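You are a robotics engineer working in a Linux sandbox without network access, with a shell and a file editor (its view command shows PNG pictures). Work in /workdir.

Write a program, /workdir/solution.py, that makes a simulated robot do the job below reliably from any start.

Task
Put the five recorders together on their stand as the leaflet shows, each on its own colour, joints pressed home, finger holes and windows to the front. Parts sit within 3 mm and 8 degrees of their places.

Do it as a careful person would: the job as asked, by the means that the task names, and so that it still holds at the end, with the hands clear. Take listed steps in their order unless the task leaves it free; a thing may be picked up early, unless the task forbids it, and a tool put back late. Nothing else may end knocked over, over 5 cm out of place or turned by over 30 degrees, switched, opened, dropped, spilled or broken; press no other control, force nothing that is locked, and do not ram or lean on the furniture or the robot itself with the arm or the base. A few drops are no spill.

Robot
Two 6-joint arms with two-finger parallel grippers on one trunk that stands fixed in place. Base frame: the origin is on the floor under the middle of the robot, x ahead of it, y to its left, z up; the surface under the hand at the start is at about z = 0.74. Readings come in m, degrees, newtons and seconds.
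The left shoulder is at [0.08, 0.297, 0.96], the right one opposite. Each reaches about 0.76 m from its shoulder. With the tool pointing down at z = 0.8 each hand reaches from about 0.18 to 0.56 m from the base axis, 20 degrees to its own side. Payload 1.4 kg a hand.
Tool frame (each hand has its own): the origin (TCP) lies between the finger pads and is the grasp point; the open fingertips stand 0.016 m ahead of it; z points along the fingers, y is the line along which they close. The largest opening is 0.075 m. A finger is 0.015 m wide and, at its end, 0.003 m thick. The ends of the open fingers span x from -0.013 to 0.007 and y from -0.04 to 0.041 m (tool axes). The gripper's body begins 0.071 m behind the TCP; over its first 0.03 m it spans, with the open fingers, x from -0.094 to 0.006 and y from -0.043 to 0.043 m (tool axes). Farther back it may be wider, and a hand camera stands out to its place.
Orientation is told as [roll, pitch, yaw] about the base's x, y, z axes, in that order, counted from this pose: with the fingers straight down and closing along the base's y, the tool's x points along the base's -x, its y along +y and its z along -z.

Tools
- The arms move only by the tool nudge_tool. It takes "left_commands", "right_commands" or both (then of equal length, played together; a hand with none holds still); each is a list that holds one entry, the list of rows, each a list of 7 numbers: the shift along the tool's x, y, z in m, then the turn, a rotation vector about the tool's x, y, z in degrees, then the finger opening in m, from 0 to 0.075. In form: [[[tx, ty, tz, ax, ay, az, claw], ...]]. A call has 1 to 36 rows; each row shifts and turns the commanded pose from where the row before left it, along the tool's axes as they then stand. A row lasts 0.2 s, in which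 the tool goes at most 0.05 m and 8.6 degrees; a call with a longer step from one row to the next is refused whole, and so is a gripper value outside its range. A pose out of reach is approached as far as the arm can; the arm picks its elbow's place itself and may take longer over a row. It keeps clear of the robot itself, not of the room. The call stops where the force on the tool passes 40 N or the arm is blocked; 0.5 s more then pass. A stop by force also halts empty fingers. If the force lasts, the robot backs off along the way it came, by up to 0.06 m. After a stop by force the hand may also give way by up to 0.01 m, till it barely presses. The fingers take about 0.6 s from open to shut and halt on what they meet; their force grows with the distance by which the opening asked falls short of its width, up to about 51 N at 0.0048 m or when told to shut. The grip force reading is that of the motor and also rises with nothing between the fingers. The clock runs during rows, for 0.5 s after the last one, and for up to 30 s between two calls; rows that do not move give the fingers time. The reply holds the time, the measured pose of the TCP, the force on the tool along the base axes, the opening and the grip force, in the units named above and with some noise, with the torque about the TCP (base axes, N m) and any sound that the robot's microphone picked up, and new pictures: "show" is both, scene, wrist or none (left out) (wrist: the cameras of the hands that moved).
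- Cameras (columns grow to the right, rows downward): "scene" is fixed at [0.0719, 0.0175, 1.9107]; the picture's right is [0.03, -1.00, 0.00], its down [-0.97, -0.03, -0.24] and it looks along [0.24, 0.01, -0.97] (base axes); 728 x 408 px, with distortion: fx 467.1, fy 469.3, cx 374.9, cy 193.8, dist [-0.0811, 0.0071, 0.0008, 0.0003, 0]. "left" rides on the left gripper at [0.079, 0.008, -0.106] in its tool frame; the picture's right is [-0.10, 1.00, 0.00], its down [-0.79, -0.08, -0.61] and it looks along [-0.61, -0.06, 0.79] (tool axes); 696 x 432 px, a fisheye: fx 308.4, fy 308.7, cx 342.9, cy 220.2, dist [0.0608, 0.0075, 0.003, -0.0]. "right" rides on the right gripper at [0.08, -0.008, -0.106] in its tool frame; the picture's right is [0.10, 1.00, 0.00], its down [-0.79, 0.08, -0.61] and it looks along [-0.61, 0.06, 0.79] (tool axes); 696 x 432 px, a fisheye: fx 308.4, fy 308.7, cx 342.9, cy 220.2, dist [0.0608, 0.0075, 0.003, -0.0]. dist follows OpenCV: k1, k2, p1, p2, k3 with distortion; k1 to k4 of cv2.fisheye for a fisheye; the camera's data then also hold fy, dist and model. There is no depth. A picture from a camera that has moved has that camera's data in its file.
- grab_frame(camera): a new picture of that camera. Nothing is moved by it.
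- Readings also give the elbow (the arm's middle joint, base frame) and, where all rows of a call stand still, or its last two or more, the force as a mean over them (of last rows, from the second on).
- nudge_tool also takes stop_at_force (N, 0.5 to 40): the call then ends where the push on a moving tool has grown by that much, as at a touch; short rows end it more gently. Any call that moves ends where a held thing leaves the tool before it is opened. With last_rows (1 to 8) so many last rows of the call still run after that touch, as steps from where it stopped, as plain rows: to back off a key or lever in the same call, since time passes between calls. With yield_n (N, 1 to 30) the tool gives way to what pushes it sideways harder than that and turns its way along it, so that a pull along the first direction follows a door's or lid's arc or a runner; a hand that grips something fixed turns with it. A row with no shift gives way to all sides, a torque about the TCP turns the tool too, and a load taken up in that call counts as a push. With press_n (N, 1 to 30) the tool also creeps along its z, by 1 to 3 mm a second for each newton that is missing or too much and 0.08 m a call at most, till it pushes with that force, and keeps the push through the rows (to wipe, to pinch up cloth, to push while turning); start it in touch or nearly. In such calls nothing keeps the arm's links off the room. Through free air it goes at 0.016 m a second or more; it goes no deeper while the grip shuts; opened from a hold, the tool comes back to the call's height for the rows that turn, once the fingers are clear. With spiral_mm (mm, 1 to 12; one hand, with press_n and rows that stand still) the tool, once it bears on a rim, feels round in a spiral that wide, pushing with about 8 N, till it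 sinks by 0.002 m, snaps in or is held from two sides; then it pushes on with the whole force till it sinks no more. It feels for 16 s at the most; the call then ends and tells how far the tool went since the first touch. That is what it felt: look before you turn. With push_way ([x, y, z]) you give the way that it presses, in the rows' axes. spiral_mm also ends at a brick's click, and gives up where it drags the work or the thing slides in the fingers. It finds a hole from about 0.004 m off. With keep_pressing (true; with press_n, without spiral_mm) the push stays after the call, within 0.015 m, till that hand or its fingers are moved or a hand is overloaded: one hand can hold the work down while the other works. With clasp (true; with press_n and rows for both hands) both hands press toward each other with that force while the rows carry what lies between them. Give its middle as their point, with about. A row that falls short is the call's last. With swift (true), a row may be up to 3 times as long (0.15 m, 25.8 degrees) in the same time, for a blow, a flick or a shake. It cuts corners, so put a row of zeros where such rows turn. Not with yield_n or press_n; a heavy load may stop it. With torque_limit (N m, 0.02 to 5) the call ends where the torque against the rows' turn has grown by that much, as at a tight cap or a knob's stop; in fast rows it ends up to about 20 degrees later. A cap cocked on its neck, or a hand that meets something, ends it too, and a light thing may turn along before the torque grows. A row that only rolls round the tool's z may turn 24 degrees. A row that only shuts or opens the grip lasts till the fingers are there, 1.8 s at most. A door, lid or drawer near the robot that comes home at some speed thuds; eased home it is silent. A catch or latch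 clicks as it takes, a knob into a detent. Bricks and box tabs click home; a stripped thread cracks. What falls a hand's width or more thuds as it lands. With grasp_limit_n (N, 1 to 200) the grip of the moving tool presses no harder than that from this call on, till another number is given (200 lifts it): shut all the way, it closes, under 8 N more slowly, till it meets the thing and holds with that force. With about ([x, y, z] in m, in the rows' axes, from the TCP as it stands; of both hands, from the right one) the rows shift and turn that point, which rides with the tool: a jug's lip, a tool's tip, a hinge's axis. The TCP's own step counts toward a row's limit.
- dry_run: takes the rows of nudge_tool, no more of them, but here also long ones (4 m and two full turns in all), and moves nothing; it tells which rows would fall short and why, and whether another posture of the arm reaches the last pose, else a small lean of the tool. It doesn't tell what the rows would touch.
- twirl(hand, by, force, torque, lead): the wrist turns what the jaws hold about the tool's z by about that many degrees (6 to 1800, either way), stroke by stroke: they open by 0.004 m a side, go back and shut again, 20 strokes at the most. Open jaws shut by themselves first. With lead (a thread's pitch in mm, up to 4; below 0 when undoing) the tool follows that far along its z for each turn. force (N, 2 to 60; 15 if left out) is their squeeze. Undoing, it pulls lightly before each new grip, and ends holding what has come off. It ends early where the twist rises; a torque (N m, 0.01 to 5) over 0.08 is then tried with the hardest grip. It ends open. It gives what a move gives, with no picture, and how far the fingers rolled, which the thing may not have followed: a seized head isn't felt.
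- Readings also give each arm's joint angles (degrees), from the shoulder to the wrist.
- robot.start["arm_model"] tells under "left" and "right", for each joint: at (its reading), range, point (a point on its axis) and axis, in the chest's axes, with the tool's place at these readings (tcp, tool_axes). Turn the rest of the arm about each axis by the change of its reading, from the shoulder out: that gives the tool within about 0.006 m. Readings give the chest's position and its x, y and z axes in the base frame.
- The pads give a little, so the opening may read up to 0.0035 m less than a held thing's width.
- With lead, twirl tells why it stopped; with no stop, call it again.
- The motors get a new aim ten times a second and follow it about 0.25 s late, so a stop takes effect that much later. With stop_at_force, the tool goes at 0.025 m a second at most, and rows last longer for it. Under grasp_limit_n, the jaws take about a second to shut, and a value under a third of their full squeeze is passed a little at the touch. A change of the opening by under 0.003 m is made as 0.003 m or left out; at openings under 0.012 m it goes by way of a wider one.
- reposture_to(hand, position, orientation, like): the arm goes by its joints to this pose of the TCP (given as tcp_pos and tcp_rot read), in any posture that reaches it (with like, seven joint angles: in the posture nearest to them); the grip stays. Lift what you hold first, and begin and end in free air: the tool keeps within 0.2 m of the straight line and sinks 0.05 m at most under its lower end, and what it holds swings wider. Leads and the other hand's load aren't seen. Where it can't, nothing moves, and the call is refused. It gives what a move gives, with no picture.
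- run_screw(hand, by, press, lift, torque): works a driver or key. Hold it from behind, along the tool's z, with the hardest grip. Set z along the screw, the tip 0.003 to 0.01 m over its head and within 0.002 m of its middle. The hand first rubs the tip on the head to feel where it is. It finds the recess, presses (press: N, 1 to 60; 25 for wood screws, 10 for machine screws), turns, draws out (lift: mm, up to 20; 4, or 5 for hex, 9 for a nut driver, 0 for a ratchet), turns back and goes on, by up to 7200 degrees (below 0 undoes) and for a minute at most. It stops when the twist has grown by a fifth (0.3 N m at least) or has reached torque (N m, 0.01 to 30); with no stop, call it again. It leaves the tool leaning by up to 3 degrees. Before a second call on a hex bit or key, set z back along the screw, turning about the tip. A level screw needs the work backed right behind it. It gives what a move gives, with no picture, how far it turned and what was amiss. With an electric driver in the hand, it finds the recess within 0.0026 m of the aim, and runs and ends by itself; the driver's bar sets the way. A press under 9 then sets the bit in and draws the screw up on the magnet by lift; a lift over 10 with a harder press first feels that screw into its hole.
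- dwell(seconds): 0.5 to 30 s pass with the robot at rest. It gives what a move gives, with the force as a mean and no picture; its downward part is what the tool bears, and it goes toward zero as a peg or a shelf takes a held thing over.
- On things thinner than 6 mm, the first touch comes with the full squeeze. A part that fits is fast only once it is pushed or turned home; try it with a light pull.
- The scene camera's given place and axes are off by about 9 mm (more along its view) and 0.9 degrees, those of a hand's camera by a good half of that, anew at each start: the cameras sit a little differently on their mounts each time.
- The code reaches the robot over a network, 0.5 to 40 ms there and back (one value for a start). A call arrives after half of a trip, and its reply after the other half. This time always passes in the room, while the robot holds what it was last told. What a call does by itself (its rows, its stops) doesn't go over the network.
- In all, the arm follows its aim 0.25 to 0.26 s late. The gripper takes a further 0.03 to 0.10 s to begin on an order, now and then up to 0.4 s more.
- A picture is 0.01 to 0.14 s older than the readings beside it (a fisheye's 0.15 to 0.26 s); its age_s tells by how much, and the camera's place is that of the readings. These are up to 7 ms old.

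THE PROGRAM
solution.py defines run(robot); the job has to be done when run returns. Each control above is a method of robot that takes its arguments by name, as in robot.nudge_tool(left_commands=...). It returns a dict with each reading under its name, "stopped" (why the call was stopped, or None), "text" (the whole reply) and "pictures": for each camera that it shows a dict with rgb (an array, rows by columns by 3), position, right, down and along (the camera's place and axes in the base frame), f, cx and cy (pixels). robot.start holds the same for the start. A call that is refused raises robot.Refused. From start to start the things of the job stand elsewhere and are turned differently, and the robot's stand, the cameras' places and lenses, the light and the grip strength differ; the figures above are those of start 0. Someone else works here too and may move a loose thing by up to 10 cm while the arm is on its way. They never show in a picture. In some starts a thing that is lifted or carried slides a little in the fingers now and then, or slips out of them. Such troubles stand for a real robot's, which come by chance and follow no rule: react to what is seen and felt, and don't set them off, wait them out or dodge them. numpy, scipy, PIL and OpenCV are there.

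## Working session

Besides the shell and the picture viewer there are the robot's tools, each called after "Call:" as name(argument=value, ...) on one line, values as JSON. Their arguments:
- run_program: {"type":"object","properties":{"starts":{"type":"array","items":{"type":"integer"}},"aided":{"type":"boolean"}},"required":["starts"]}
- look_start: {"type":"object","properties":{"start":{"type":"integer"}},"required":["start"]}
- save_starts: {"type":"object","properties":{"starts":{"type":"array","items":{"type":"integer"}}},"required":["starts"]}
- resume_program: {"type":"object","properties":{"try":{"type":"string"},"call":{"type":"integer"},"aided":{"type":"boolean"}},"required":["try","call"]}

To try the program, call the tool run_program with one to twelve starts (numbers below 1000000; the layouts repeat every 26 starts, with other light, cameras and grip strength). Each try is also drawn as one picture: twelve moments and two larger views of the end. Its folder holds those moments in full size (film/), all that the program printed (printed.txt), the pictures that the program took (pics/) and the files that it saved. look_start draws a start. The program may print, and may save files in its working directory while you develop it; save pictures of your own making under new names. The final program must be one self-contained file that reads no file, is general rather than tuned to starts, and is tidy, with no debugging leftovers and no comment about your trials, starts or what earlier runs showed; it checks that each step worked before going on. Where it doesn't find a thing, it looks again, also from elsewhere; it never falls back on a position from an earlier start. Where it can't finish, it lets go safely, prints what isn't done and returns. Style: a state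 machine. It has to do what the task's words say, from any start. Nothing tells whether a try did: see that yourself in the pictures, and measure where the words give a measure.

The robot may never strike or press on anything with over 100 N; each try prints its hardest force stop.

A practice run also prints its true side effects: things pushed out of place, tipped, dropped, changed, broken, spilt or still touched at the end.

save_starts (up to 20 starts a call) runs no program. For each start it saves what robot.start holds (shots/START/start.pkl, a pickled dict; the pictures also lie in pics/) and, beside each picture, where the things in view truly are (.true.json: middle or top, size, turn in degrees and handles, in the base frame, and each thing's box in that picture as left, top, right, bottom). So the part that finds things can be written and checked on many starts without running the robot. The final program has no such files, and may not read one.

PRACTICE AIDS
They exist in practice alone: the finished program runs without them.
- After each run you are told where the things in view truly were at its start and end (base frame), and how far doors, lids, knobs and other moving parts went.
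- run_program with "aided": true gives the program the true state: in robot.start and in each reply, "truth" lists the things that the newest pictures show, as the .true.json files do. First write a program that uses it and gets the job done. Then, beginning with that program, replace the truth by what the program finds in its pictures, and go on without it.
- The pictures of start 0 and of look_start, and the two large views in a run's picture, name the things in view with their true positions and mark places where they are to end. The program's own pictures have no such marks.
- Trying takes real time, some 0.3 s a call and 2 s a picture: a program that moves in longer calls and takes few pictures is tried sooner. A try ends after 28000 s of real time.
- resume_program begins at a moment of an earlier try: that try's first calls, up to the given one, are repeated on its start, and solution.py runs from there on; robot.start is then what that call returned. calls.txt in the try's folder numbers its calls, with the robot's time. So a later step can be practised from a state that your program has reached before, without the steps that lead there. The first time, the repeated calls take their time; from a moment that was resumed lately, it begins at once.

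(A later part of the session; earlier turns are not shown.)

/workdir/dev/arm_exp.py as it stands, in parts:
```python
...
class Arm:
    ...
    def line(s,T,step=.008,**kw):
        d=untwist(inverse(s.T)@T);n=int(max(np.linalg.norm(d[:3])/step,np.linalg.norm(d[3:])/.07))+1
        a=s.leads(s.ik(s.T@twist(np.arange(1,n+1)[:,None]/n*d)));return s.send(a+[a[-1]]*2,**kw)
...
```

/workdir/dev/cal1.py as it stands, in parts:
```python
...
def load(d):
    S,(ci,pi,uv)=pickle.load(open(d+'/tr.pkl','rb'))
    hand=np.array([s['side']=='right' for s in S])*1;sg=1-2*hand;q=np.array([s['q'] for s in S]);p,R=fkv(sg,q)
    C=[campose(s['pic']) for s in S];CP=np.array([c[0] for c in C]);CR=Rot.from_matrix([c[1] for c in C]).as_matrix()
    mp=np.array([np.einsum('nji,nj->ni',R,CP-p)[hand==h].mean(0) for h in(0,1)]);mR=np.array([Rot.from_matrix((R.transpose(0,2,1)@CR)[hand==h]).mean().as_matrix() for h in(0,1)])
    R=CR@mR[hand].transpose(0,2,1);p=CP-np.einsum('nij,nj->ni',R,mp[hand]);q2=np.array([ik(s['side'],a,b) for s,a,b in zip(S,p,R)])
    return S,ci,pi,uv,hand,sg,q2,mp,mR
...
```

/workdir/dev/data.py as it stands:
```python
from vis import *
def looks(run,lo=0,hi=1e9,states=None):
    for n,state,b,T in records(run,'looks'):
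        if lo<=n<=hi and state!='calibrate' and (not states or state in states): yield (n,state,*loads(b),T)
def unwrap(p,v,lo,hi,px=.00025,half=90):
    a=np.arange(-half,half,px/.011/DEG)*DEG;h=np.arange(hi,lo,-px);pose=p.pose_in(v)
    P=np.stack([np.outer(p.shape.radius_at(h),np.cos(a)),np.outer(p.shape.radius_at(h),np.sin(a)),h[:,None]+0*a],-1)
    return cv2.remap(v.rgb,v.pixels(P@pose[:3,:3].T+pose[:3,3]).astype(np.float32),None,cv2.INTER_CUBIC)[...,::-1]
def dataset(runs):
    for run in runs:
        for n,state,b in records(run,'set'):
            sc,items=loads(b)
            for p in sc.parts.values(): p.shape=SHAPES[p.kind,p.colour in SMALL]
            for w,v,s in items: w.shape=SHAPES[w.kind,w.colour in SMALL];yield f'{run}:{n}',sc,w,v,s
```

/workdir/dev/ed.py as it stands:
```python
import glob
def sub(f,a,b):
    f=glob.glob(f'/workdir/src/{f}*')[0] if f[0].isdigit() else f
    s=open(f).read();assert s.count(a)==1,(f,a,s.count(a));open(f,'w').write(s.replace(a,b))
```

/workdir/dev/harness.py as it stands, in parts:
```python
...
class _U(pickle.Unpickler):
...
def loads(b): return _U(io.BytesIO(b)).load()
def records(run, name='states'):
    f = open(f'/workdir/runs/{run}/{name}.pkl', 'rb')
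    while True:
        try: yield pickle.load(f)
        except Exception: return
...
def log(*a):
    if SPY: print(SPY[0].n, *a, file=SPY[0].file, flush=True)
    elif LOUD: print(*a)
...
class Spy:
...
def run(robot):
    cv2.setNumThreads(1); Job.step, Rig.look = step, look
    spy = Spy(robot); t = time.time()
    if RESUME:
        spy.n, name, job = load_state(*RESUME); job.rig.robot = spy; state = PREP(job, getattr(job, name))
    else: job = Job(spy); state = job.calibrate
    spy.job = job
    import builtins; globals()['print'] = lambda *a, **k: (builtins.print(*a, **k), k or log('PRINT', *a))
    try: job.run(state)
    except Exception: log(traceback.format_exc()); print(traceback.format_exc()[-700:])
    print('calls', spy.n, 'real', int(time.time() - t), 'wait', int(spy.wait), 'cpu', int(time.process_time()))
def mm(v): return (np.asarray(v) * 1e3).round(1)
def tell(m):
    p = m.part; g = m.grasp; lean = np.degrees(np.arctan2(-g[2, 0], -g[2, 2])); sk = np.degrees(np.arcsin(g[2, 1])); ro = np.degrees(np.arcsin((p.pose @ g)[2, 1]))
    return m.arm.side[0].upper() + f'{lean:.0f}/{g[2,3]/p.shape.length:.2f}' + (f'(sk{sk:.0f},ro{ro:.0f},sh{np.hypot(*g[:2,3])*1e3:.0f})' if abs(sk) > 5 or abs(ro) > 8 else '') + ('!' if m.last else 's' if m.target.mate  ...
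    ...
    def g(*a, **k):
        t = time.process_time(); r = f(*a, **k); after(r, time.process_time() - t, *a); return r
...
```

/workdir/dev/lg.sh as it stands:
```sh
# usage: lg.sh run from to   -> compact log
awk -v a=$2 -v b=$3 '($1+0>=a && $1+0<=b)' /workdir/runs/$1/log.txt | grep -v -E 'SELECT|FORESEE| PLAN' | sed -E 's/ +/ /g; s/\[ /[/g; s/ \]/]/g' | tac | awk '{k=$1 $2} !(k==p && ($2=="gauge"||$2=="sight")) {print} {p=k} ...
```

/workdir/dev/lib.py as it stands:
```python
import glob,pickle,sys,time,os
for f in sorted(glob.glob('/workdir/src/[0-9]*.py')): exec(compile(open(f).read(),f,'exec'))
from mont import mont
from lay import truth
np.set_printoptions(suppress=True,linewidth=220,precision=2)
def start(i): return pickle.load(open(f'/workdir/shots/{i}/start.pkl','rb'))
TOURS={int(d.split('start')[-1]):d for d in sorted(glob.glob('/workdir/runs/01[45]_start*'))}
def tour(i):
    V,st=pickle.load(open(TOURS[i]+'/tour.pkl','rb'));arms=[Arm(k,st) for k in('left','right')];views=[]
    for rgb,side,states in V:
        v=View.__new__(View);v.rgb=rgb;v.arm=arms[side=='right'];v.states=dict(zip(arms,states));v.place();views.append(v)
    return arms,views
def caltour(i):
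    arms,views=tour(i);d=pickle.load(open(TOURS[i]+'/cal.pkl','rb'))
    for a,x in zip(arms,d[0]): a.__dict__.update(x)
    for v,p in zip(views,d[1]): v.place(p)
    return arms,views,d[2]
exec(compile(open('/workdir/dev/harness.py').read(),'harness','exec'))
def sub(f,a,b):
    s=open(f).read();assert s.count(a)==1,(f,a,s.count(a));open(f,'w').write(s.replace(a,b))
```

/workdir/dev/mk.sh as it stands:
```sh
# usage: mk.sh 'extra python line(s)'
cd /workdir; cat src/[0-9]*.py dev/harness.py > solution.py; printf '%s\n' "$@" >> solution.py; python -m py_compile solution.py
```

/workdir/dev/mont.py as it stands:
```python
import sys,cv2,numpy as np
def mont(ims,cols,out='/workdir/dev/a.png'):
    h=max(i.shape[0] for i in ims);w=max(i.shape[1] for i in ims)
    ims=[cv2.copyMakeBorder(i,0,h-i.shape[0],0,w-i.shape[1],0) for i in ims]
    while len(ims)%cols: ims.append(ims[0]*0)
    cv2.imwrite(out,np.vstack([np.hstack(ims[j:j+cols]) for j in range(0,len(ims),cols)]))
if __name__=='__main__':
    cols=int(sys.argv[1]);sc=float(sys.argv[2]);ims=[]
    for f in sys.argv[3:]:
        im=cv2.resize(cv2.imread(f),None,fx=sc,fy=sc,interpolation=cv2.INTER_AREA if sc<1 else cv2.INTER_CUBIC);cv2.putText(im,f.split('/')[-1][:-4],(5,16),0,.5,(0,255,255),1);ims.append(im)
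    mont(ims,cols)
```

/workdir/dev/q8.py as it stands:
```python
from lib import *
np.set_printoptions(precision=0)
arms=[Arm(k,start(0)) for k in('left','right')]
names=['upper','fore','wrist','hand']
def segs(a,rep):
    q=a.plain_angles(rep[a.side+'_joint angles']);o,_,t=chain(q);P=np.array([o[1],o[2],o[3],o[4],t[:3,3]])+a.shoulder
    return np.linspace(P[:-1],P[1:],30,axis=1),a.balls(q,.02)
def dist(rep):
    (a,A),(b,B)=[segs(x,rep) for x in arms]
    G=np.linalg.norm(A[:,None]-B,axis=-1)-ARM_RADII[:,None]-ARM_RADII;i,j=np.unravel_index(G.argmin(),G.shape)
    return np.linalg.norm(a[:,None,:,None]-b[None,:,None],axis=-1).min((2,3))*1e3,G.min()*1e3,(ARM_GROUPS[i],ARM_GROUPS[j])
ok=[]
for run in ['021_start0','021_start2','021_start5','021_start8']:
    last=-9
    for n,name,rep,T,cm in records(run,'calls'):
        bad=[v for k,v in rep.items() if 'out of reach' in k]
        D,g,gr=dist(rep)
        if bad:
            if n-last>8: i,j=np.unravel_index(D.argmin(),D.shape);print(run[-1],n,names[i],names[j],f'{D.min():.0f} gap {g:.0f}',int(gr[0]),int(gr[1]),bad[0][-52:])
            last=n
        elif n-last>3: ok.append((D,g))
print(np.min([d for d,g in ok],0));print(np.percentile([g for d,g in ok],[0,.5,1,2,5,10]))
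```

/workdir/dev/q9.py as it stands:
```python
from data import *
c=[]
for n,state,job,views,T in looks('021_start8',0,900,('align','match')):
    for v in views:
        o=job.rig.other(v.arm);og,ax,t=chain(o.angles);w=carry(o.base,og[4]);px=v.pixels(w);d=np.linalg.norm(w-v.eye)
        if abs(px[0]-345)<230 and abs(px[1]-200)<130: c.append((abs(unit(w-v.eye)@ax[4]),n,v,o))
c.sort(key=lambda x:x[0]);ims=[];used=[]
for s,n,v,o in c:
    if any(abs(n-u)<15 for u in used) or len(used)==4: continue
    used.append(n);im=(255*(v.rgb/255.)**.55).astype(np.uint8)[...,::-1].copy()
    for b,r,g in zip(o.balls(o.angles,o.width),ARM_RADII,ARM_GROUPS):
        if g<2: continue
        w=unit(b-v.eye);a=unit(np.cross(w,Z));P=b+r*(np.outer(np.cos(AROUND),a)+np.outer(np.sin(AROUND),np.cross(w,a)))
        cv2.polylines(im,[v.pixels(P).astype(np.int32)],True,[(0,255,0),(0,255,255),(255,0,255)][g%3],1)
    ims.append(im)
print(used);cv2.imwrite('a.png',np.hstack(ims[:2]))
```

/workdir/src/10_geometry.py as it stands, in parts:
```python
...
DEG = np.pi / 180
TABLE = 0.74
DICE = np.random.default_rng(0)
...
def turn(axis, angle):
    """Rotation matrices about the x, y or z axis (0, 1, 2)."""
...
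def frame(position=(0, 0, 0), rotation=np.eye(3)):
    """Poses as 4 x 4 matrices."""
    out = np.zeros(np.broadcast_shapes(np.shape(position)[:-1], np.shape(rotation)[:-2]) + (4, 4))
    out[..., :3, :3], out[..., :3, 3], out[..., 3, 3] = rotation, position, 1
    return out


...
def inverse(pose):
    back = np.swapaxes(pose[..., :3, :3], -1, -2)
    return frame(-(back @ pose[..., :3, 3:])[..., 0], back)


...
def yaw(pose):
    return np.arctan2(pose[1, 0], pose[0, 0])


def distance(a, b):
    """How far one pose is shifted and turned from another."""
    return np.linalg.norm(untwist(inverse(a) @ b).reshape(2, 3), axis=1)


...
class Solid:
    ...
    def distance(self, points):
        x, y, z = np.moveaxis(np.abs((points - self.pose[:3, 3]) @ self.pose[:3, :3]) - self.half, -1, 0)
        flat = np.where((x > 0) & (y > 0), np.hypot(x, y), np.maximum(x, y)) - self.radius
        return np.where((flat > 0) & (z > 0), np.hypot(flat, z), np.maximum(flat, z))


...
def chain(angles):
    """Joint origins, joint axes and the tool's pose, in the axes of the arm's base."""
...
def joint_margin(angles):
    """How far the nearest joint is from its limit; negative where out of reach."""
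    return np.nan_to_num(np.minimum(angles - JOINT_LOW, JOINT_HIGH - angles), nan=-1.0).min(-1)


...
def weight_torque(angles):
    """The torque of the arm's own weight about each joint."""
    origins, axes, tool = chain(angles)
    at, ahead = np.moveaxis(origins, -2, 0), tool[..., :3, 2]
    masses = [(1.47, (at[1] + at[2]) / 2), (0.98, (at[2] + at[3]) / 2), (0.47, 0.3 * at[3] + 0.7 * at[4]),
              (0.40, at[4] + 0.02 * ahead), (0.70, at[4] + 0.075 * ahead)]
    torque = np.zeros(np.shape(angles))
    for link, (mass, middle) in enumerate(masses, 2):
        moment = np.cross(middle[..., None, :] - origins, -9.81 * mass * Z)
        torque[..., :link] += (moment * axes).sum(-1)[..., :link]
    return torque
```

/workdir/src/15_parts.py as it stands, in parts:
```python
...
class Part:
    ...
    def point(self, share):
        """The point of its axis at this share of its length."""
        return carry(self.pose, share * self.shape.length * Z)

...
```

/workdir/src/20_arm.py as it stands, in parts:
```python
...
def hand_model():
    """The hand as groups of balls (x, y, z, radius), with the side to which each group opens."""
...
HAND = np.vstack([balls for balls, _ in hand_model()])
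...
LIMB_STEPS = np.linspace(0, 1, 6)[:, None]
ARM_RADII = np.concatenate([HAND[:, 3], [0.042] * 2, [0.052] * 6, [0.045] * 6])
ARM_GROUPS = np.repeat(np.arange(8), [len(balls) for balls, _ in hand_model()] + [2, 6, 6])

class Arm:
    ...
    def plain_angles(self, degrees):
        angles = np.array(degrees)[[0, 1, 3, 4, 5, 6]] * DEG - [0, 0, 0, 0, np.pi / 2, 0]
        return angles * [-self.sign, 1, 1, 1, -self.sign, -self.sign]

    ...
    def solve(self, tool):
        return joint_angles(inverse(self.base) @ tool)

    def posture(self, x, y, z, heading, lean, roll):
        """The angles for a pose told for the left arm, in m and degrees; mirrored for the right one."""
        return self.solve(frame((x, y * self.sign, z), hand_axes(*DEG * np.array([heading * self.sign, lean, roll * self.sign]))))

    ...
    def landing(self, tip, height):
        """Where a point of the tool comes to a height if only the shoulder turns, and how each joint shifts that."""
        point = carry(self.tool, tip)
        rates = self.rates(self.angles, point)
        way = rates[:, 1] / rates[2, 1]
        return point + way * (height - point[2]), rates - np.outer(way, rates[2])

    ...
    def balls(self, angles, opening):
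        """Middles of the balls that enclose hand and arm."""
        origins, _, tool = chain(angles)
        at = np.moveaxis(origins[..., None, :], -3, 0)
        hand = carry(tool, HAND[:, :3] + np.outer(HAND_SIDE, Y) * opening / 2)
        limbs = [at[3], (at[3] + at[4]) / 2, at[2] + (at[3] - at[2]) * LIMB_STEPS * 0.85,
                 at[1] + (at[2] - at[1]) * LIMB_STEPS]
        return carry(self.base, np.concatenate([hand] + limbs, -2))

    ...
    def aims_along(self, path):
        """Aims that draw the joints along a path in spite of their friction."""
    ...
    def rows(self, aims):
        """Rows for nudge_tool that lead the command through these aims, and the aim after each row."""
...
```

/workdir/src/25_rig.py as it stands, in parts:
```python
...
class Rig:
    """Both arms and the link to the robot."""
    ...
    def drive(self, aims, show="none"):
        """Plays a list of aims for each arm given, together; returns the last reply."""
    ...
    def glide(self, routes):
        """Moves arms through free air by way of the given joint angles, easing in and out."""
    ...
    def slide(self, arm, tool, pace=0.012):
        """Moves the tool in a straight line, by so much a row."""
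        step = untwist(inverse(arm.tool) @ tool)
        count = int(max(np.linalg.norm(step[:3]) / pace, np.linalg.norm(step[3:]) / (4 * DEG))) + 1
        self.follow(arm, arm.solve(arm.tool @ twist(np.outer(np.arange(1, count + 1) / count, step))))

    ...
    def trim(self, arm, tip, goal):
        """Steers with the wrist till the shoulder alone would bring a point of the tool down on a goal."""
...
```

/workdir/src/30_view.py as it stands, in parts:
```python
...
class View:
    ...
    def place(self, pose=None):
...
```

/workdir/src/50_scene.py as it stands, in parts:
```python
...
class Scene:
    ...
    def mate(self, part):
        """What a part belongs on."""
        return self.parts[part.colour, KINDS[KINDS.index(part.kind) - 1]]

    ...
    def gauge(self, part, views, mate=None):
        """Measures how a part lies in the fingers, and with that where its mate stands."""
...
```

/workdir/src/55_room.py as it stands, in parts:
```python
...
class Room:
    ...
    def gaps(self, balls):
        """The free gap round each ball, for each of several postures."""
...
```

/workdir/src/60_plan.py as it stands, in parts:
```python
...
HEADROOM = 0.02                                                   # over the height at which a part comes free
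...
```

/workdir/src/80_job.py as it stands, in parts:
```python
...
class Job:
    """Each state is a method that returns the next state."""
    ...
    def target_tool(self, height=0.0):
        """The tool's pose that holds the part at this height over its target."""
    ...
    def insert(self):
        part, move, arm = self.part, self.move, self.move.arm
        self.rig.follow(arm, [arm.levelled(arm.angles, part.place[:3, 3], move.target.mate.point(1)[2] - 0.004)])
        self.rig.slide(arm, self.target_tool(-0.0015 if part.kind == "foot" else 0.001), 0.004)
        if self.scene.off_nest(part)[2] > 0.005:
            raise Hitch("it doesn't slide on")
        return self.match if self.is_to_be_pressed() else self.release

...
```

View /workdir/dev/a.png

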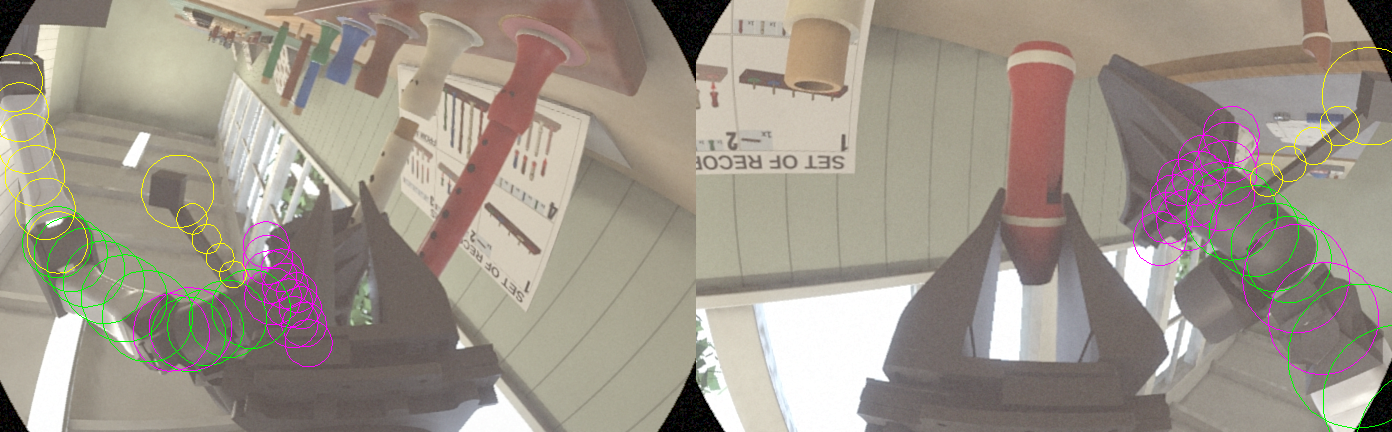

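```bash
cd /workdir/dev; python - <<'EOF'
from ed import sub
sub('20','''ARM_RADII = np.concatenate([HAND[:, 3], [0.042] * 2, [0.052] * 6, [0.045] * 6])
ARM_GROUPS = np.repeat(np.arange(8), [len(balls) for balls, _ in hand_model()] + [2, 6, 6])''','''ARM_RADII = np.concatenate([HAND[:, 3], [0.042, 0.042, 0.04], [0.052] * 6, [0.045] * 6])
ARM_GROUPS = np.repeat(np.arange(8), [len(balls) for balls, _ in hand_model()] + [3, 6, 6])''')
sub('20','''        origins, _, tool = chain(angles)
        at = np.moveaxis(origins[..., None, :], -3, 0)''','''        origins, axes, tool = chain(angles)
        at = np.moveaxis(origins[..., None, :], -3, 0)''')
sub('20','''        limbs = [at[3], (at[3] + at[4]) / 2, at[2] + (at[3] - at[2]) * LIMB_STEPS * 0.85,
                 at[1] + (at[2] - at[1]) * LIMB_STEPS]''','''        limbs = [at[3], (at[3] + at[4]) / 2 - 0.01 * axes[..., 4:5, :], at[4] - 0.062 * axes[..., 4:5, :],
                 at[2] + (at[3] - at[2]) * LIMB_STEPS * 0.85, at[1] + (at[2] - at[1]) * LIMB_STEPS]''')
sub('/workdir/dev/q9.py',"np.hstack(ims[:2])","np.hstack([i[:,200:] for i in ims[1:4]])")
sub('/workdir/dev/q9.py',"if g<2","if g<5")
EOF
python q9.py; python q8.py | cut -c1-40,58-90
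```

```text
[301, 649, 736, 765]
0 254 fore upper 116 gap 3 5 7 eet the oy 0.008 m and 4.0 degrees)
0 379 hand hand 128 gap 18 5 6 eet the oy 0.032 m and 4.0 degrees)
0 425 hand hand 203 gap -3 4 5 eet the oy 0.008 m and 1.0 degrees)
2 454 fore hand 216 gap 30 6 4 eet the oy 0.039 m and 2.0 degrees)
2 559 hand hand 144 gap 49 5 4 eet the oy 0.007 m and 1.0 degrees)
5 361 hand hand 107 gap -11 4 5 eet the by 0.037 m and 3.0 degrees)
5 395 hand hand 136 gap -12 4 5 eet the by 0.025 m and 3.0 degrees)
5 1951 upper hand 545 gap 463 6 6 e fromort by 0.0 m and 4.0 degrees)
8 155 hand fore 137 gap 15 5 6 eet the oy 0.026 m and 2.0 degrees)
8 185 wrist upper 134 gap -1 5 7 eet the by 0.022 m and 2.0 degrees)
8 358 hand hand 136 gap 16 4 1 eet the oy 0.009 m and 0.0 degrees)
8 499 hand hand 147 gap -2 5 4 eet the oy 0.036 m and 5.0 degrees)
8 572 fore hand 184 gap 50 6 5 eet the oy 0.024 m and 1.0 degrees)
8 1382 wrist upper 187 gap 81 2 7  the rt by 0.008 m and 1.0 degrees)
8 1403 wrist upper 256 gap 115 4 7  the rt by 0.005 m and 1.0 degrees)
[[283. 174. 153. 153.]
 [118. 116. 139. 128.]
 [118. 129. 116. 112.]
 [132. 121.  97.  45.]]
[-11.   0.   6.  11.  21.  30.]
```

View /workdir/dev/a.png

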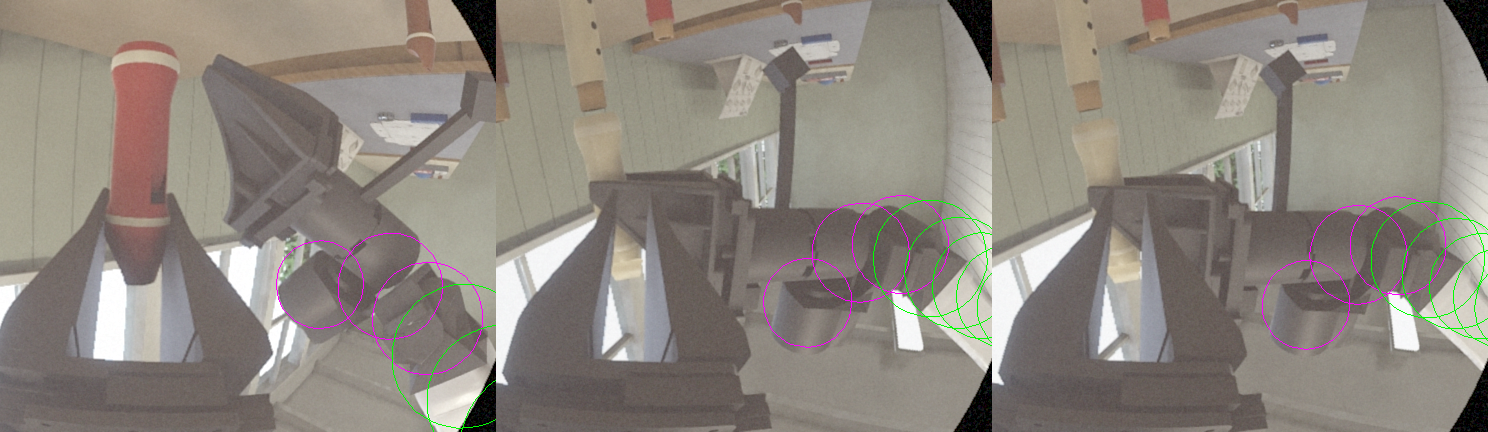

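```bash
cd /workdir; sh dev/lg.sh 021_start2 553 561 | cut -c1-120; for r in 0 2 5 8; do echo "== $r"; awk '/APPROACH red head/ && $1>500 {exit} /PRINT|LOCATE/' runs/021_start$r/log.txt | sed -E 's/PRINT //; s/, approached.*//' | cut -c1-80 | head -9; done
```

```text
553 MATCH green body [[500 -148 867] y-8 t0] [[499 -148 789] y-9 t0]
553 route 3 1.0s
555 gauge body 0.38 d[-3.9 1.2 -0.6] r2.6 foot 0.51 d[-0. 0.3 -0.1] r0.1
555 face body seen +0 ->-8.2 [ y-8 t0]
555 face foot seen -0 ->-9.1 [ y-9 t0]
555 PRESS green body [[500 -148 867] y-8 t0] [[500 -148 789] y-9 t0]
556 push [-0.2 0. -10.] drift [0.6 0.2 0.2] [[500 -148 867] y-8 t0]
557 push [-0.4 -0. -14.] drift [0.7 -0.4 -0.4] [[500 -148 867] y-8 t0]
558 push [-0.5 0.1 -18.] drift [0.3 -0.2 -0.4] [[500 -148 866] y-8 t0]
559 reply [('right hand out of reach, approached as far as the arm can', 'row 2 (row 2: the arm would meet the other arm
560 PRINT press (green body): right hand out of reach, approached as far as the arm can
560 RECOVER green body [[500 -148 867] y-8 t0] [[500 -148 789] y-9 t0]
561 plan R30/0.80! c0.7 0.1s
561 TRANSPORT green body [[500 -148 894] y-8 t0] [[500 -148 789] y-9 t0]
561 route None 17.7s
561 PRINT transport (green body): the left arm has no free way back
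561 RECOVER green body [[500 -148 894] y-8 t0] [[500 -148 789] y-9 t0]
== 0
124 transport (brown foot): there is no free way there
133 insert (brown foot): it doesn't slide on
255 align (green foot): right hand out of reach
278 inspect (green foot): the left arm has no free way back
380 align (brown body): left hand out of reach
382 transport (brown body): left hand out of reach
426 match (brown body): right hand out of reach
429 transport (brown body): right hand out of reach
432 transport (brown body): right hand out of reach
== 2
51 align (red foot): out of reach
141 align (cream foot): it doesn't come into line
142 transport (cream foot): the right arm has no free way back
143 transport (cream foot): the right arm has no free way back
201 transport (brown foot): there is no free way there
406 match (cream body): it has missed the joint
450 match (brown body): it has missed the joint
455 approach (brown body): right hand out of reach
560 press (green body): right hand out of reach
== 5
280 match (cream body): it has missed the joint
362 inspect (cream body): right hand out of reach
364 approach (cream body): right hand out of reach
366 approach (cream body): right hand out of reach
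396 match (cream body): right hand out of reach
398 recover (cream body): left hand out of reach
524 align (brown body): it doesn't come into line
== 8
28 LOCATE cream foot [foot [ 625 -501  773] y-101 t0] 
72 inspect (red foot): the right arm has no free way back
144 approach (blue foot): the right arm has no free way back
156 align (blue foot): left hand out of reach
174 approach (green foot): the left arm has no free way back
186 align (green foot): left hand out of reach
314 match (cream body): it has missed the joint
359 match (cream body): right hand out of reach
362 transport (cream body): right hand out of reach
```

```bash
cd /workdir
cd dev; cat > q10.py <<'EOF'
from lib import *
LOUD.append(1)
for run,n in [('021_start0',124),('021_start2',201)]:
    n,name,b=[r for r in records(run) if r[0]==n and r[1]=='transport'][0];job=loads(b);arm=job.move.arm
    q=arm.solve(job.target_tool(job.move.target.depth+HEADROOM));print(arm.angles/DEG,q/DEG,joint_margin(q-arm.offset)/DEG)
    room=job.pilot.room(arm);G=room.gaps(room.balls(np.array([arm.angles,q]),arm.width));print(G.min(1)*1e3,G.argmin(1),len(ARM_RADII))
EOF
python q10.py; cd ..; sh dev/lg.sh 021_start0 125 133 | grep -v face; sh dev/lg.sh 021_start2 100 141 | grep -v face | cut -c1-100 | tail -14
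```

```text
[23.7 62.9 53.4 53.6 43.  73.1] [ 31.2   nan   nan   nan -49.7 -93.9] -57.29577951308232
[35. nan] [0 0] 88
[ 23.5  16.  127.7  40.7  30.   96.1] [ 29.1   nan   nan   nan -29.5 -95.1] -57.29577951308232
[35. nan] [0 0] 88
125 ALIGN brown foot [[447 51 854] y-96 t4] 
127 gauge foot 0.54 d[0.6 0.2 0.3] r1.6 seat 0.45 d[-1.2 0.4 -0.3] r0.0
130 trim [0.1 0.1] h 3.2
131 gauge foot 0.53 d[0.2 1.1 0.1] r1.2 seat 0.39 d[-0.2 0.3 0.2] r0.2
131 INSERT brown foot [[449 51 843] y-97 t4] 
133 PRINT insert (brown foot): it doesn't slide on
133 RECOVER brown foot [[449 50 810] y-97 t3] 
100 gauge foot 0.48 d[-0.8 0.2 0.2] r0.8 seat 0.41 d[-0.6 0.5 0.3] r0.1
105 trim [-0.1 0.4] h 6.5
106 gauge foot 0.50 d[-0.8 0.3 0.] r0.7 seat 0.44 d[0.2 0.1 0.1] r0.0
114 trim [-1.7 0.6] h 6.4
115 gauge foot 0.49 d[-0.1 0.9 0.] r0.7 seat 0.39 d[-0. -0.4 -0.2] r0.0
123 trim [-2. 1.4] h 6.3
124 gauge foot 0.49 d[-0.6 0.4 -0.] r0.8 seat 0.38 d[0.1 0.1 -0.] r0.0
132 trim [-2.2 1.5] h 5.7
133 gauge foot 0.48 d[-0.6 0.3 -0.1] r0.7 seat 0.38 d[-0. 0.1 0.] r0.0
141 trim [0. 0.2] h 5.7
141 PRINT align (cream foot): it doesn't come into line
141 RECOVER cream foot [[501 73 846] y0 t1] 
```

```bash
cd /workdir/dev; cat > q10.py <<'EOF'
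from lib import *
from data import looks
np.set_printoptions(precision=2)
run='021_start2';C={c[0]:c for c in records(run,'calls')}
n,state,job,views,T=next(looks(run,115,115));arm=job.move.arm;part=job.part;mate=job.move.target.mate
job.scene.gauge(part,views,mate);tip=part.place[:3,3];goal=mate.point(1)
print(arm.angles/DEG,'\nrates',arm.landing(tip,goal[2])[1][:2,3:5]*DEG*1e3,'\nextra',arm.extra_lead/DEG, weight_torque(arm.angles))
class R:
    n=115
    def nudge_tool(s,**k): s.n+=1;return C[s.n][2]
job.rig.robot=R();f=Rig.follow
def follow(s,arm,path):
    a=arm.angles;f(s,arm,path);print(mm(arm.landing(tip,goal[2])[0]-goal)[:2],'want',((path[-1]-a)/DEG)[[1,3,4]],'got',(arm.angles-a)/DEG,'lead',((arm.aim-arm.reading)/DEG)[3:5])
Rig.follow=follow;job.rig.trim(arm,tip,goal)
import re,collections
for r in '0258':
    L=[l.split() for l in open(f'../runs/021_start{r}/log.txt')];k=[int(b[0])-int(a[0]) for a,b in zip(L,L[1:]) if len(b)>1 and b[1]=='trim'];print(sorted(collections.Counter(k).items()))
EOF
python q10.py
```

```text
[-33.39  49.51  60.93  62.2  -29.52 -74.65] 
rates [[-4.19 -1.82]
 [ 2.77 -3.43]] 
extra [[ 0.13 -0.21 -0.06 -0.38 -0.04  0.1 ]
 [ 0.01 -0.45  0.04  0.05 -0.08  0.05]] [ 0.   11.73  5.26  0.2   0.29  0.  ]
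[-1.4  1.4] want [ 0.   -0.38  0.1 ] got [ 0. -0. -0. -0.  0.  0.] lead [-1.83  0.91]
[ 1.2 -0.7] want [ 0.   -0.5   0.22] got [ 0.05  0.    0.04 -0.68  0.18  0.01] lead [-1.29  0.85]
[-1.1  0.9] want [0.   0.27 0.02] got [ 0.08 -0.05  0.03  0.5   0.15  0.11] lead [0.95 0.41]
[-1.6  0.5] want [ 0.   -0.28  0.05] got [-0.08  0.02 -0.04  0.11 -0.04 -0.11] lead [-1.84  0.45]
[ 2.3 -1.9] want [ 0.   -0.45 -0.11] got [-0.03 -0.    0.01 -0.91 -0.11  0.  ] lead [-1.02 -0.95]
[ 2.6 -1.4] want [ 0.    0.58 -0.08] got [ 0.08 -0.01 -0.04 -0.    0.07  0.1 ] lead [ 1.68 -1.08]
[-1.9  1.5] want [0.   0.71 0.05] got [-0.04  0.05 -0.03  1.08 -0.08  0.  ] lead [ 0.81 -0.6 ]
[-2.   1.4] want [ 0.   -0.48  0.05] got [-0.01  0.01  0.01  0.02  0.01 -0.11] lead [-1.95 -0.61]
[(1, 2), (3, 8), (5, 1), (6, 1), (8, 5), (9, 3)]
[(1, 8), (2, 5), (3, 6), (4, 5), (5, 8), (6, 8), (7, 3), (8, 18), (9, 19)]
[(1, 3), (2, 10), (3, 7), (4, 4), (5, 3), (6, 7), (7, 3), (8, 27), (9, 26)]
[(1, 8), (2, 11), (3, 9), (4, 10), (5, 4), (6, 4), (7, 5), (8, 10), (9, 11)]
```

```bash
cd /workdir; python - <<'EOF'
import sys;sys.path.insert(0,'dev')
from ed import sub
sub('/workdir/dev/harness.py',"globals()['print'] = lambda *a, **k: (builtins.print(*a, **k), k or log('PRINT', *a))","globals()['print'] = lambda *a, **k: builtins.print(*a, **k) if k else log('PRINT', *a)")
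sub('/workdir/dev/harness.py',"log(traceback.format_exc()); print(traceback.format_exc()[-700:])","log(traceback.format_exc()); builtins.print(traceback.format_exc()[-500:])")
sub('/workdir/dev/harness.py',"    print('calls', spy.n,","    builtins.print('calls', spy.n,")
sub('/workdir/dev/harness.py',"job = Job(spy); state = job.calibrate","job = Job(spy); state = PREP(job, job.calibrate)")
sub('20','at[4] - 0.062 * axes','at[4] - 0.066 * axes');sub('20','[0.042, 0.042, 0.04]','[0.042] * 3')
EOF
cat > dev/exp12.py <<'EOF'
def run(robot):
    rig=Rig(robot);np.set_printoptions(precision=2)
    shapes={'a':[1.5,1.5,.9,.35,0],'b':[1.5,1.5,0],'c':[2,2,1.6,1.2,.8,.4,0],'d':[1,1,.8,.6,.4,.2,0],'e':[3,3,2,1,0]}
    for pose in [(.47,.05,.9,-35,30,0),(.5,0,1.03,-30,65,0)]:
        base={a:a.posture(pose[0],.3,pose[2]+.1,0,*pose[4:]) for a in rig.arms};rig.glide({a:[base[a]] for a in rig.arms})
        for k,s in shapes.items():
            E=[]
            for i in range(8):
                w={a:base[a]+np.r_[0,0,0,DICE.uniform(-.4,.4,2),0]*DEG for a in rig.arms}
                rig.drive({a:a.aims_along(list(w[a]-np.outer(s+[0,0],[0,0,0,DEG,DEG,0]))) for a in rig.arms})
                E.append([(a.angles-w[a])[3:5]/DEG for a in rig.arms])
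            print(k,np.std(E,0,ddof=1).ravel(),np.mean(E,0).ravel())
EOF
sh dev/mk.sh "$(cat dev/exp12.py)"
```

```text
(no output)
```

Call:
run_program(starts=[2], aided=true)

```text
start 2: the program ran to its end; ended at 170 s after 82 calls; force stops 0; side effects: none; picture: runs/022_start2/film.png
truly, at the start (base frame, m): red recorder foot middle [0.378, 0.267, 0.765], turned 65.0 degrees; cream recorder foot middle [0.406, -0.1, 0.773], turned 129.0 degrees; brown recorder foot middle [0.341, -0.223, 0.773], turned -65.0 degrees; blue recorder foot middle [0.421, 0.514, 0.773], turned 52.0 degrees; green recorder foot middle [0.358, -0.328, 0.765], turned 58.0 degrees; red recorder body middle [0.558, -0.319, 0.817], turned -86.0 degrees; red recorder head middle [0.41, 0.374, 0.753], turned 153.0 degrees; cream recorder body middle [0.632, -0.297, 0.835], turned -123.0 degrees; cream recorder head middle [0.509, 0.269, 0.755], turned 145.0 degrees; brown recorder body middle [0.614, -0.425, 0.835], turned -78.0 degrees; brown recorder head middle [0.343, 0.045, 0.755], turned 149.0 degrees; blue recorder body middle [0.623, -0.361, 0.835], turned -108.0 degrees; blue recorder head middle [0.33, 0.251, 0.755], turned 83.0 degrees; green recorder body middle [0.549, -0.384, 0.817], turned -70.0 degrees; green recorder head middle [0.375, 0.148, 0.753], turned -156.0 degrees; recorder stand middle [0.5, 0.0, 0.773], turned -90.0 degrees
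truly, at the end (base frame, m): red recorder foot middle [0.378, 0.267, 0.765], turned 65.0 degrees; cream recorder foot middle [0.406, -0.1, 0.773], turned 129.0 degrees; brown recorder foot middle [0.341, -0.223, 0.773], turned -65.0 degrees; blue recorder foot middle [0.421, 0.514, 0.773], turned 52.0 degrees; green recorder foot middle [0.358, -0.328, 0.765], turned 58.0 degrees; red recorder body middle [0.558, -0.319, 0.817], turned -86.0 degrees; red recorder head middle [0.41, 0.374, 0.753], turned 153.0 degrees; cream recorder body middle [0.632, -0.297, 0.835], turned -123.0 degrees; cream recorder head middle [0.509, 0.269, 0.755], turned 145.0 degrees; brown recorder body middle [0.614, -0.425, 0.835], turned -78.0 degrees; brown recorder head middle [0.343, 0.045, 0.755], turned 149.0 degrees; blue recorder body middle [0.623, -0.361, 0.835], turned -108.0 degrees; blue recorder head middle [0.33, 0.251, 0.755], turned 83.0 degrees; green recorder body middle [0.549, -0.384, 0.817], turned -70.0 degrees; green recorder head middle [0.375, 0.148, 0.753], turned -156.0 degrees; drying board middle [0.588, -0.356, 0.762], turned -98.0 degrees
a [0.23 0.16 0.15 0.13] [-0.2   0.02  0.22 -0.09]
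b [0.35 0.21 0.35 0.11] [-0.25  0.14  0.   -0.02]
c [0.22 0.09 0.25 0.15] [-0.3   0.2   0.07 -0.04]
d [0.21 0.13 0.22 0.17] [-0.41  0.15  0.46 -0.03]
e [0.19 0.18 0.29 0.1 ] [-0.03  0.02  0.65 -0.02]
a [0.28 0.16 0.21 0.28] [-0.09 -0.05  0.47  0.18]
b [0.3  0.26 0.24 0.06] [ 0.17 -0.01  0.59  0.07]
c [0.2  0.25 0.2  0.22] [-0.    0.2   0.36  0.19]
d [0.28 0.2  0.21 0.28] [0.23 0.41 0.57 0.15]
e [0.19 0.15 0.13 0.3 ] [ 0.44  0.38  0.69 -0.08]
```

```bash
cd /workdir/dev; cat > q11.py <<'EOF'
import re,sys,glob
for f in sorted(glob.glob(f'../runs/{sys.argv[1]}_start*/log.txt')):
    out={'body':[],'head':[]};last=False
    for l in open(f):
        w=l.split()
        if len(w)>2 and w[1]=='plan': last='!' in l
        if len(w)>3 and w[1] in('INSERT','MATCH','PRESS') and w[3]!='foot' and last:
            y=[int(x) for x in re.findall(r' y(-?\d+)',l)]
            if len(y)==2: out[w[3]].append(f"{'| '+w[0]+' ' if w[1]=='INSERT' else ''}{w[1][0]}{y[0]}/{y[1]}")
    print(f[8:-8],' '.join(out['body'][:24]),'\n  heads',' '.join(out['head'][:12]))
EOF
python q11.py 021; cat > q10.py <<'EOF'
from lib import *
for run,n in [('021_start8',1383),('021_start8',1404)]:
    n,name,b=[r for r in records(run) if r[0]==n][0];job=loads(b);arm=job.rig.arms[0]
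    B=arm.balls(arm.angles,.02)
    for k in('plate','trunk'): g=job.scene.fixtures[k].distance(B)-ARM_RADII;print(k,g.min(),ARM_GROUPS[g.argmin()],mm(B[g.argmin()]))
EOF
python q10.py; cd ..; grep -h "get there" runs/021_start*/log.txt | cut -c1-40 | tr '\n' ';'
```

```text
021_start0 | 300 I3/5 M4/0 P-1/-1 | 353 I2/4 M3/6 P3/6 | 405 I0/-3 M-1/-4 M89/0 
  heads 
021_start2 | 350 I2/0 M1/-1 P1/0 | 402 I2/0 M3/1 | 440 I-2/-6 M-2/-7 | 500 I1/-1 M0/-1 P0/-2 | 551 I-9/-8 M-8/-9 P-8/-9 | 606 I-10/-9 M-10/-9 P-10/-9 
  heads | 941 I-5/4 | 977 I-35/-94 | 1003 I-57/-106 | 1019 I-57/-105 | 1036 I-58/-106 | 1066 I-58/-104 | 1102 I-59/-111 | 1171 I-3/-2 | 1260 I3/-5 | 1267 I3/-5 | 1377 I-85/-10
021_start5 | 239 I-3/0 M-1/1 P-1/1 | 276 I15/4 M13/5 | 324 I5/5 M6/7 M9/9 M8/9 M9/9 | 454 I10/9 M8/9 | 537 I7/1 M9/1 P1/0 | 581 I2/-1 M2/-2 P-3/-3 | 611 I3/-2 M5/-1 P-1/-2 
  heads | 1557 I3/1
021_start8 | 266 I1/0 M1/-1 P1/-1 | 310 I0/-2 M0/-4 M-119/-11 M-10/-8 M-2/0 M3/1 P-4/0 | 449 I3/-2 M1/-1 P1/-2 | 486 I8/0 M9/0 P-1/-1 | 523 I9/8 M8/9 P8/9 
  heads | 566 I5/1 | 853 I0/1 | 875 I-4/-9 | 1003 I-2/-4 | 1018 I-1/-4 | 1054 I-1/-2 | 1080 I-4/-9 | 1087 I-4/-9 | 1123 I-3/0
plate 0.02481075201085052 1 [ 179.8 -184.6  878.2]
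trunk 0.12038046975954314 6 [ 134.8   57.6 1078.3]
plate 0.01512105966249281 4 [ 184.8 -186.6  875. ]
trunk 0.14898837711799517 6 [ 151.    98.3 1127.6]
1676 PRINT grasp (red body): the hand do;1738 PRINT grasp (brown body): the hand ;1760 PRINT grasp (brown body): the hand ;1772 PRINT grasp (brown body): the hand ;800 PRINT grasp (cream head): the hand d;936 PRINT grasp (brown head): the hand d;1439 PRINT grasp (green head): the hand ;1447 PRINT grasp (green head): the hand ;1455 PRINT grasp (green head): the hand ;1463 PRINT grasp (green head): the hand ;1487 PRINT grasp (green head): the hand ;1499 PRINT grasp (green head): the hand ;1528 PRINT grasp (green head): the hand ;1855 PRINT grasp (blue body): the hand d;1864 PRINT grasp (blue body): the hand d;
```

```bash
cd /workdir; sh dev/lg.sh 021_start5 792 800 | grep -v face | cut -c1-90| tail -5; sh dev/lg.sh 021_start5 928 936 | grep -v face | cut -c1-90 | tail -5; cd dev; cat > q10.py <<'EOF'
from lib import *
run='021_start5';C={c[0]:c for c in records(run,'calls')}
for n in (797,933,1436):
    n,name,b=[r for r in records(run) if r[0]==n and r[1]=='grasp'][0];job=loads(b);part,move,arm=job.part,job.move,job.move.arm
    tool = part.pose @ frame(rotation=turn(2, yaw(inverse(part.pose) @ move.source.pose))) @ move.grasp
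    print(tell(move),mm(tool[:3,3]),tool[:3,2].round(2),arm.solve(tool)/DEG,'bottom',part.bottom)
    class R:
        def nudge_tool(s,**k): s.n+=1;return C[s.n][2]
    job.rig.robot=R();job.rig.robot.n=n
    for i in range(3):
        job.rig.slide(arm,tool);B=arm.balls(arm.angles,arm.width);g=B[:,2]-ARM_RADII-TABLE
        print('  ',mm((arm.tool-tool)[:3,3]),'lowest',mm(g.min()),ARM_GROUPS[g.argmin()],C[job.rig.robot.n][2][arm.side+'_force'],(arm.aim-arm.reading)/DEG)
EOF
python q10.py
```

```text
797 sight head 0.43 d[-0.1 -0.1 0.2] r1.3
797 GRASP cream head [[326 357 801] y-23 t0] [[500 124 897] y11 t0]
800 PRINT grasp (cream head): the hand doesn't get there
800 RECOVER cream head [[326 357 801] y-23 t0] [[500 124 897] y11 t0]
800 RELEASE cream head [[326 357 801] y-23 t0] [[500 124 897] y11 t0]
933 sight head 0.55 d[1.3 -2. -0.2] r0.6
933 GRASP brown head [[491 536 755] y-4 t89] [[499 50 896] y1 t0]
936 PRINT grasp (brown head): the hand doesn't get there
936 RECOVER brown head [[491 536 755] y-4 t89] [[499 50 896] y1 t0]
936 RELEASE brown head [[491 536 755] y-4 t89] [[499 50 896] y1 t0]
L35/0.55! c1.0 [319.5 357.8 809. ] [ 0.3 -0.5 -0.8] [ 25.4  11.2 137.   28.4  35.1  83.2] bottom 0.7417415065601378
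   [-0.6 -4.2 -0.1] lowest 53.2 1 [-0.6, 1.5, 3.0] [ 0.3  1.   0.9 -0.6  1.5  0.2]
   [3.8 1.3 2.3] lowest 55.2 1 [-3.5, -3.9, 0.3] [ 1.3  0.9 -0.8  1.5  1.3  1.8]
   [-4.6 -2.7 -2. ] lowest 51.1 0 [-0.5, -1.8, 2.6] [1.3 0.9 0.4 1.5 1.2 1.8]
L90/0.38s c3.5 [482.8 521.3 757.1] [ 0.  0. -1.] [ 31.6  66.1  54.7  59.5  -0.8 -54.7] bottom 0.7389705471419412
   [0.3 3.4 4.6] lowest 6.4 0 [0.0, 0.2, 3.1] [-0.1  1.2  2.  -1.8 -1.  -0.4]
   [0.1 3.6 4.6] lowest 6.4 0 [-0.6, 0.9, 2.1] [-0.1  1.2  2.  -1.8 -1.1 -0.4]
   [0.1 3.6 4.6] lowest 6.4 0 [0.1, 0.2, 3.0] [-0.1  1.2  2.  -1.8 -1.1 -0.4]
L-55/0.58t c4.0 [308.2 209.3 757. ] [ 0.4 -0.4 -0.8] [-14.2  13.9 157.6 -21.6  15.2  22.2] bottom 0.7392468640440102
   [ 2.9 -4.2  4.5] lowest 5.8 1 [-3.4, 3.2, 2.9] [ 0.2  0.8  0.  -2.  -0.8 -0.3]
   [-3.1 -1.8  1.8] lowest 2.7 0 [-0.7, -2.0, 2.5] [ 1.2  0.8  1.4 -1.5  1.7  1.7]
   [ 2.7 -3.3  4.4] lowest 5.4 0 [-4.7, -0.8, 2.8] [1.1 0.8 0.2 0.3 1.5 1.5]
```

```bash
cd /workdir/dev; cat > q12.py <<'EOF'
from lib import *
import lib
lib._U.persistent_load=lambda s,p: vars(lib)[p[1]] if p[0]=='c' else None
from scipy.optimize import least_squares
D={}
for run in ['021_start2','021_start5','021_start8']:
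    C={c[0]:c[2] for c in records(run,'calls')};seen=set()
    for n,name,b in records(run):
        if n<30 or name not in('grasp','align','set_down','check','select','transport'): continue
        for a in loads(b).rig.arms:
            q=lambda m:a.plain_angles(C[m][a.side+'_joint angles'])
            m=n if np.abs(q(n)-q(n-1)).max()>DEG else n-1
            if (m,a.side) in seen: continue
            seen.add((m,a.side));D.setdefault((run[-1],a.side[0]),[]).append(((a.aim-a.reading)/DEG,(q(m)-q(m-1))/DEG,weight_torque(a.reading),a.reading,[n]*6))
pickle.dump(D,open('lead.pkl','wb'))
for j in range(5):
  for k,d in D.items():
    l,dq,g,q,n=np.array(d)[...,j].T;ok=np.abs(dq)>2.5;l,w,g,q=l[ok],np.sign(dq[ok]),g[ok],q[ok]
    A=np.c_[w*0+1,w,g-g.mean(),w*(abs(g)-abs(g).mean()),q-q.mean()];out=[]
    for c in (2,5):
        r=least_squares(lambda x:A[:,:c]@x-l,np.zeros(c),loss='cauchy',f_scale=.3);out.append(1.48*np.median(abs(r.fun)))
    print(j,''.join(k),len(l),f'g{abs(g).mean():.1f}',r.x,np.array(out))
EOF
python q12.py
```

```text
0 2l 118 g0.0 [0.  0.3 0.  0.  0.1] [0.2 0.3]
0 2r 120 g0.0 [-0.1  0.4  0.   0.   0.1] [0.3 0.3]
0 5l 114 g0.0 [ 0.1  0.4 -0.1  0.   0.5] [0.3 0.3]
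0 5r 90 g0.0 [ 0.3 -0.4 -0.2  0.   0.7] [1.  0.6]
0 8l 87 g0.0 [-0.1  0.3  0.2  0.  -0.1] [0.3 0.2]
0 8r 97 g0.0 [-0.2  0.4  0.   0.   0.2] [0.4 0.4]
1 2l 143 g8.0 [-0.3  1.4 -0.1  0.1  0.4] [0.4 0.3]
1 2r 132 g7.4 [-0.2  1.3 -0.   0.1 -0.5] [0.6 0.4]
1 5l 124 g8.1 [-0.6  1.5 -0.1  0.1  0.2] [0.7 0.5]
1 5r 100 g7.7 [-0.1  1.4 -0.1  0.1  1.1] [0.5 0.5]
1 8l 112 g9.0 [-0.1  1.6 -0.   0.1  0.4] [0.5 0.3]
1 8r 108 g7.4 [-0.3  1.5  0.1  0.1 -0.7] [0.7 0.5]
2 2l 138 g5.3 [-0.1  1.1 -0.1  0.2 -0.3] [0.6 0.5]
2 2r 137 g5.4 [-0.4  1.1 -0.1  0.1 -0.1] [0.6 0.6]
2 5l 127 g5.2 [ 0.7  0.7  0.   0.3 -0.4] [0.9 0.8]
2 5r 100 g5.4 [-0.4  1.3  0.1 -0.1 -0.2] [0.4 0.4]
2 8l 102 g5.4 [-0.3  0.9 -0.   0.3  0.1] [1.  0.8]
2 8r 114 g5.2 [-0.2  1.1 -0.   0.1 -0.1] [0.5 0.5]
3 2l 161 g0.9 [-0.1  1.4 -0.1  0.2  0.1] [0.5 0.5]
3 2r 157 g0.8 [ 0.1  0.8  0.  -0.2  0.4] [0.5 0.6]
3 5l 150 g0.8 [-0.4  1.1 -0.2  0.4  0.1] [0.6 0.6]
3 5r 104 g0.7 [0.  1.4 0.6 0.  0.7] [0.4 0.4]
3 8l 137 g0.8 [-0.2  1.4 -0.4  0.1 -0.1] [0.6 0.5]
3 8r 132 g0.7 [-0.   1.1 -0.  -0.3 -0. ] [0.5 0.4]
4 2l 109 g0.2 [-0.1  0.8 -0.2  0.1  0.1] [0.3 0.2]
4 2r 99 g0.2 [-0.2  0.9  0.5 -0.7  0.8] [0.5 0.3]
4 5l 104 g0.2 [-0.   1.1 -0.5 -0.9  0.5] [0.4 0.3]
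4 5r 80 g0.2 [ 0.5  0.9  0.4  1.4 -0.2] [0.6 0.5]
4 8l 80 g0.2 [0.  1.2 0.1 0.4 0.2] [0.3 0.2]
4 8r 85 g0.2 [-0.   0.7 -2.  -2.5  0.3] [0.5 0.3]
```

```bash
cd /workdir/dev; grep -c REFUSED ../runs/021_start*/log.txt; grep -h REFUSED ../runs/021_start[258]/log.txt | cut -c1-70; cat > q13.py <<'EOF'
import pickle,numpy as np,cv2
D=pickle.load(open('lead.pkl','rb'));rows=[]
for k,d in D.items():
    r=[]
    for j in (0,2,3):
        im=np.full((130,420,3),255,np.uint8);l,dq,g,q,n=np.array(d)[...,j].T;s=40 if j==0 else 20
        for y in(-1,0,1): cv2.line(im,(0,65+y*s),(419,65+y*s),(200,200,200))
        for a,b,c in zip(n,l,dq):
            if abs(c)>2.5: cv2.circle(im,(int(a/4.8),int(65-b*s)),2,(0,0,255) if c>0 else (255,0,0),-1)
        cv2.putText(im,''.join(k)+f' j{j}',(2,12),0,.45,(0,0,0));im[:,-1]=im[-1]=0;r.append(im)
    rows.append(np.hstack(r))
cv2.imwrite('a.png',np.vstack(rows))
EOF
python q13.py
```

```text
../runs/021_start0/log.txt:1
../runs/021_start2/log.txt:0
../runs/021_start5/log.txt:0
../runs/021_start8/log.txt:0
```

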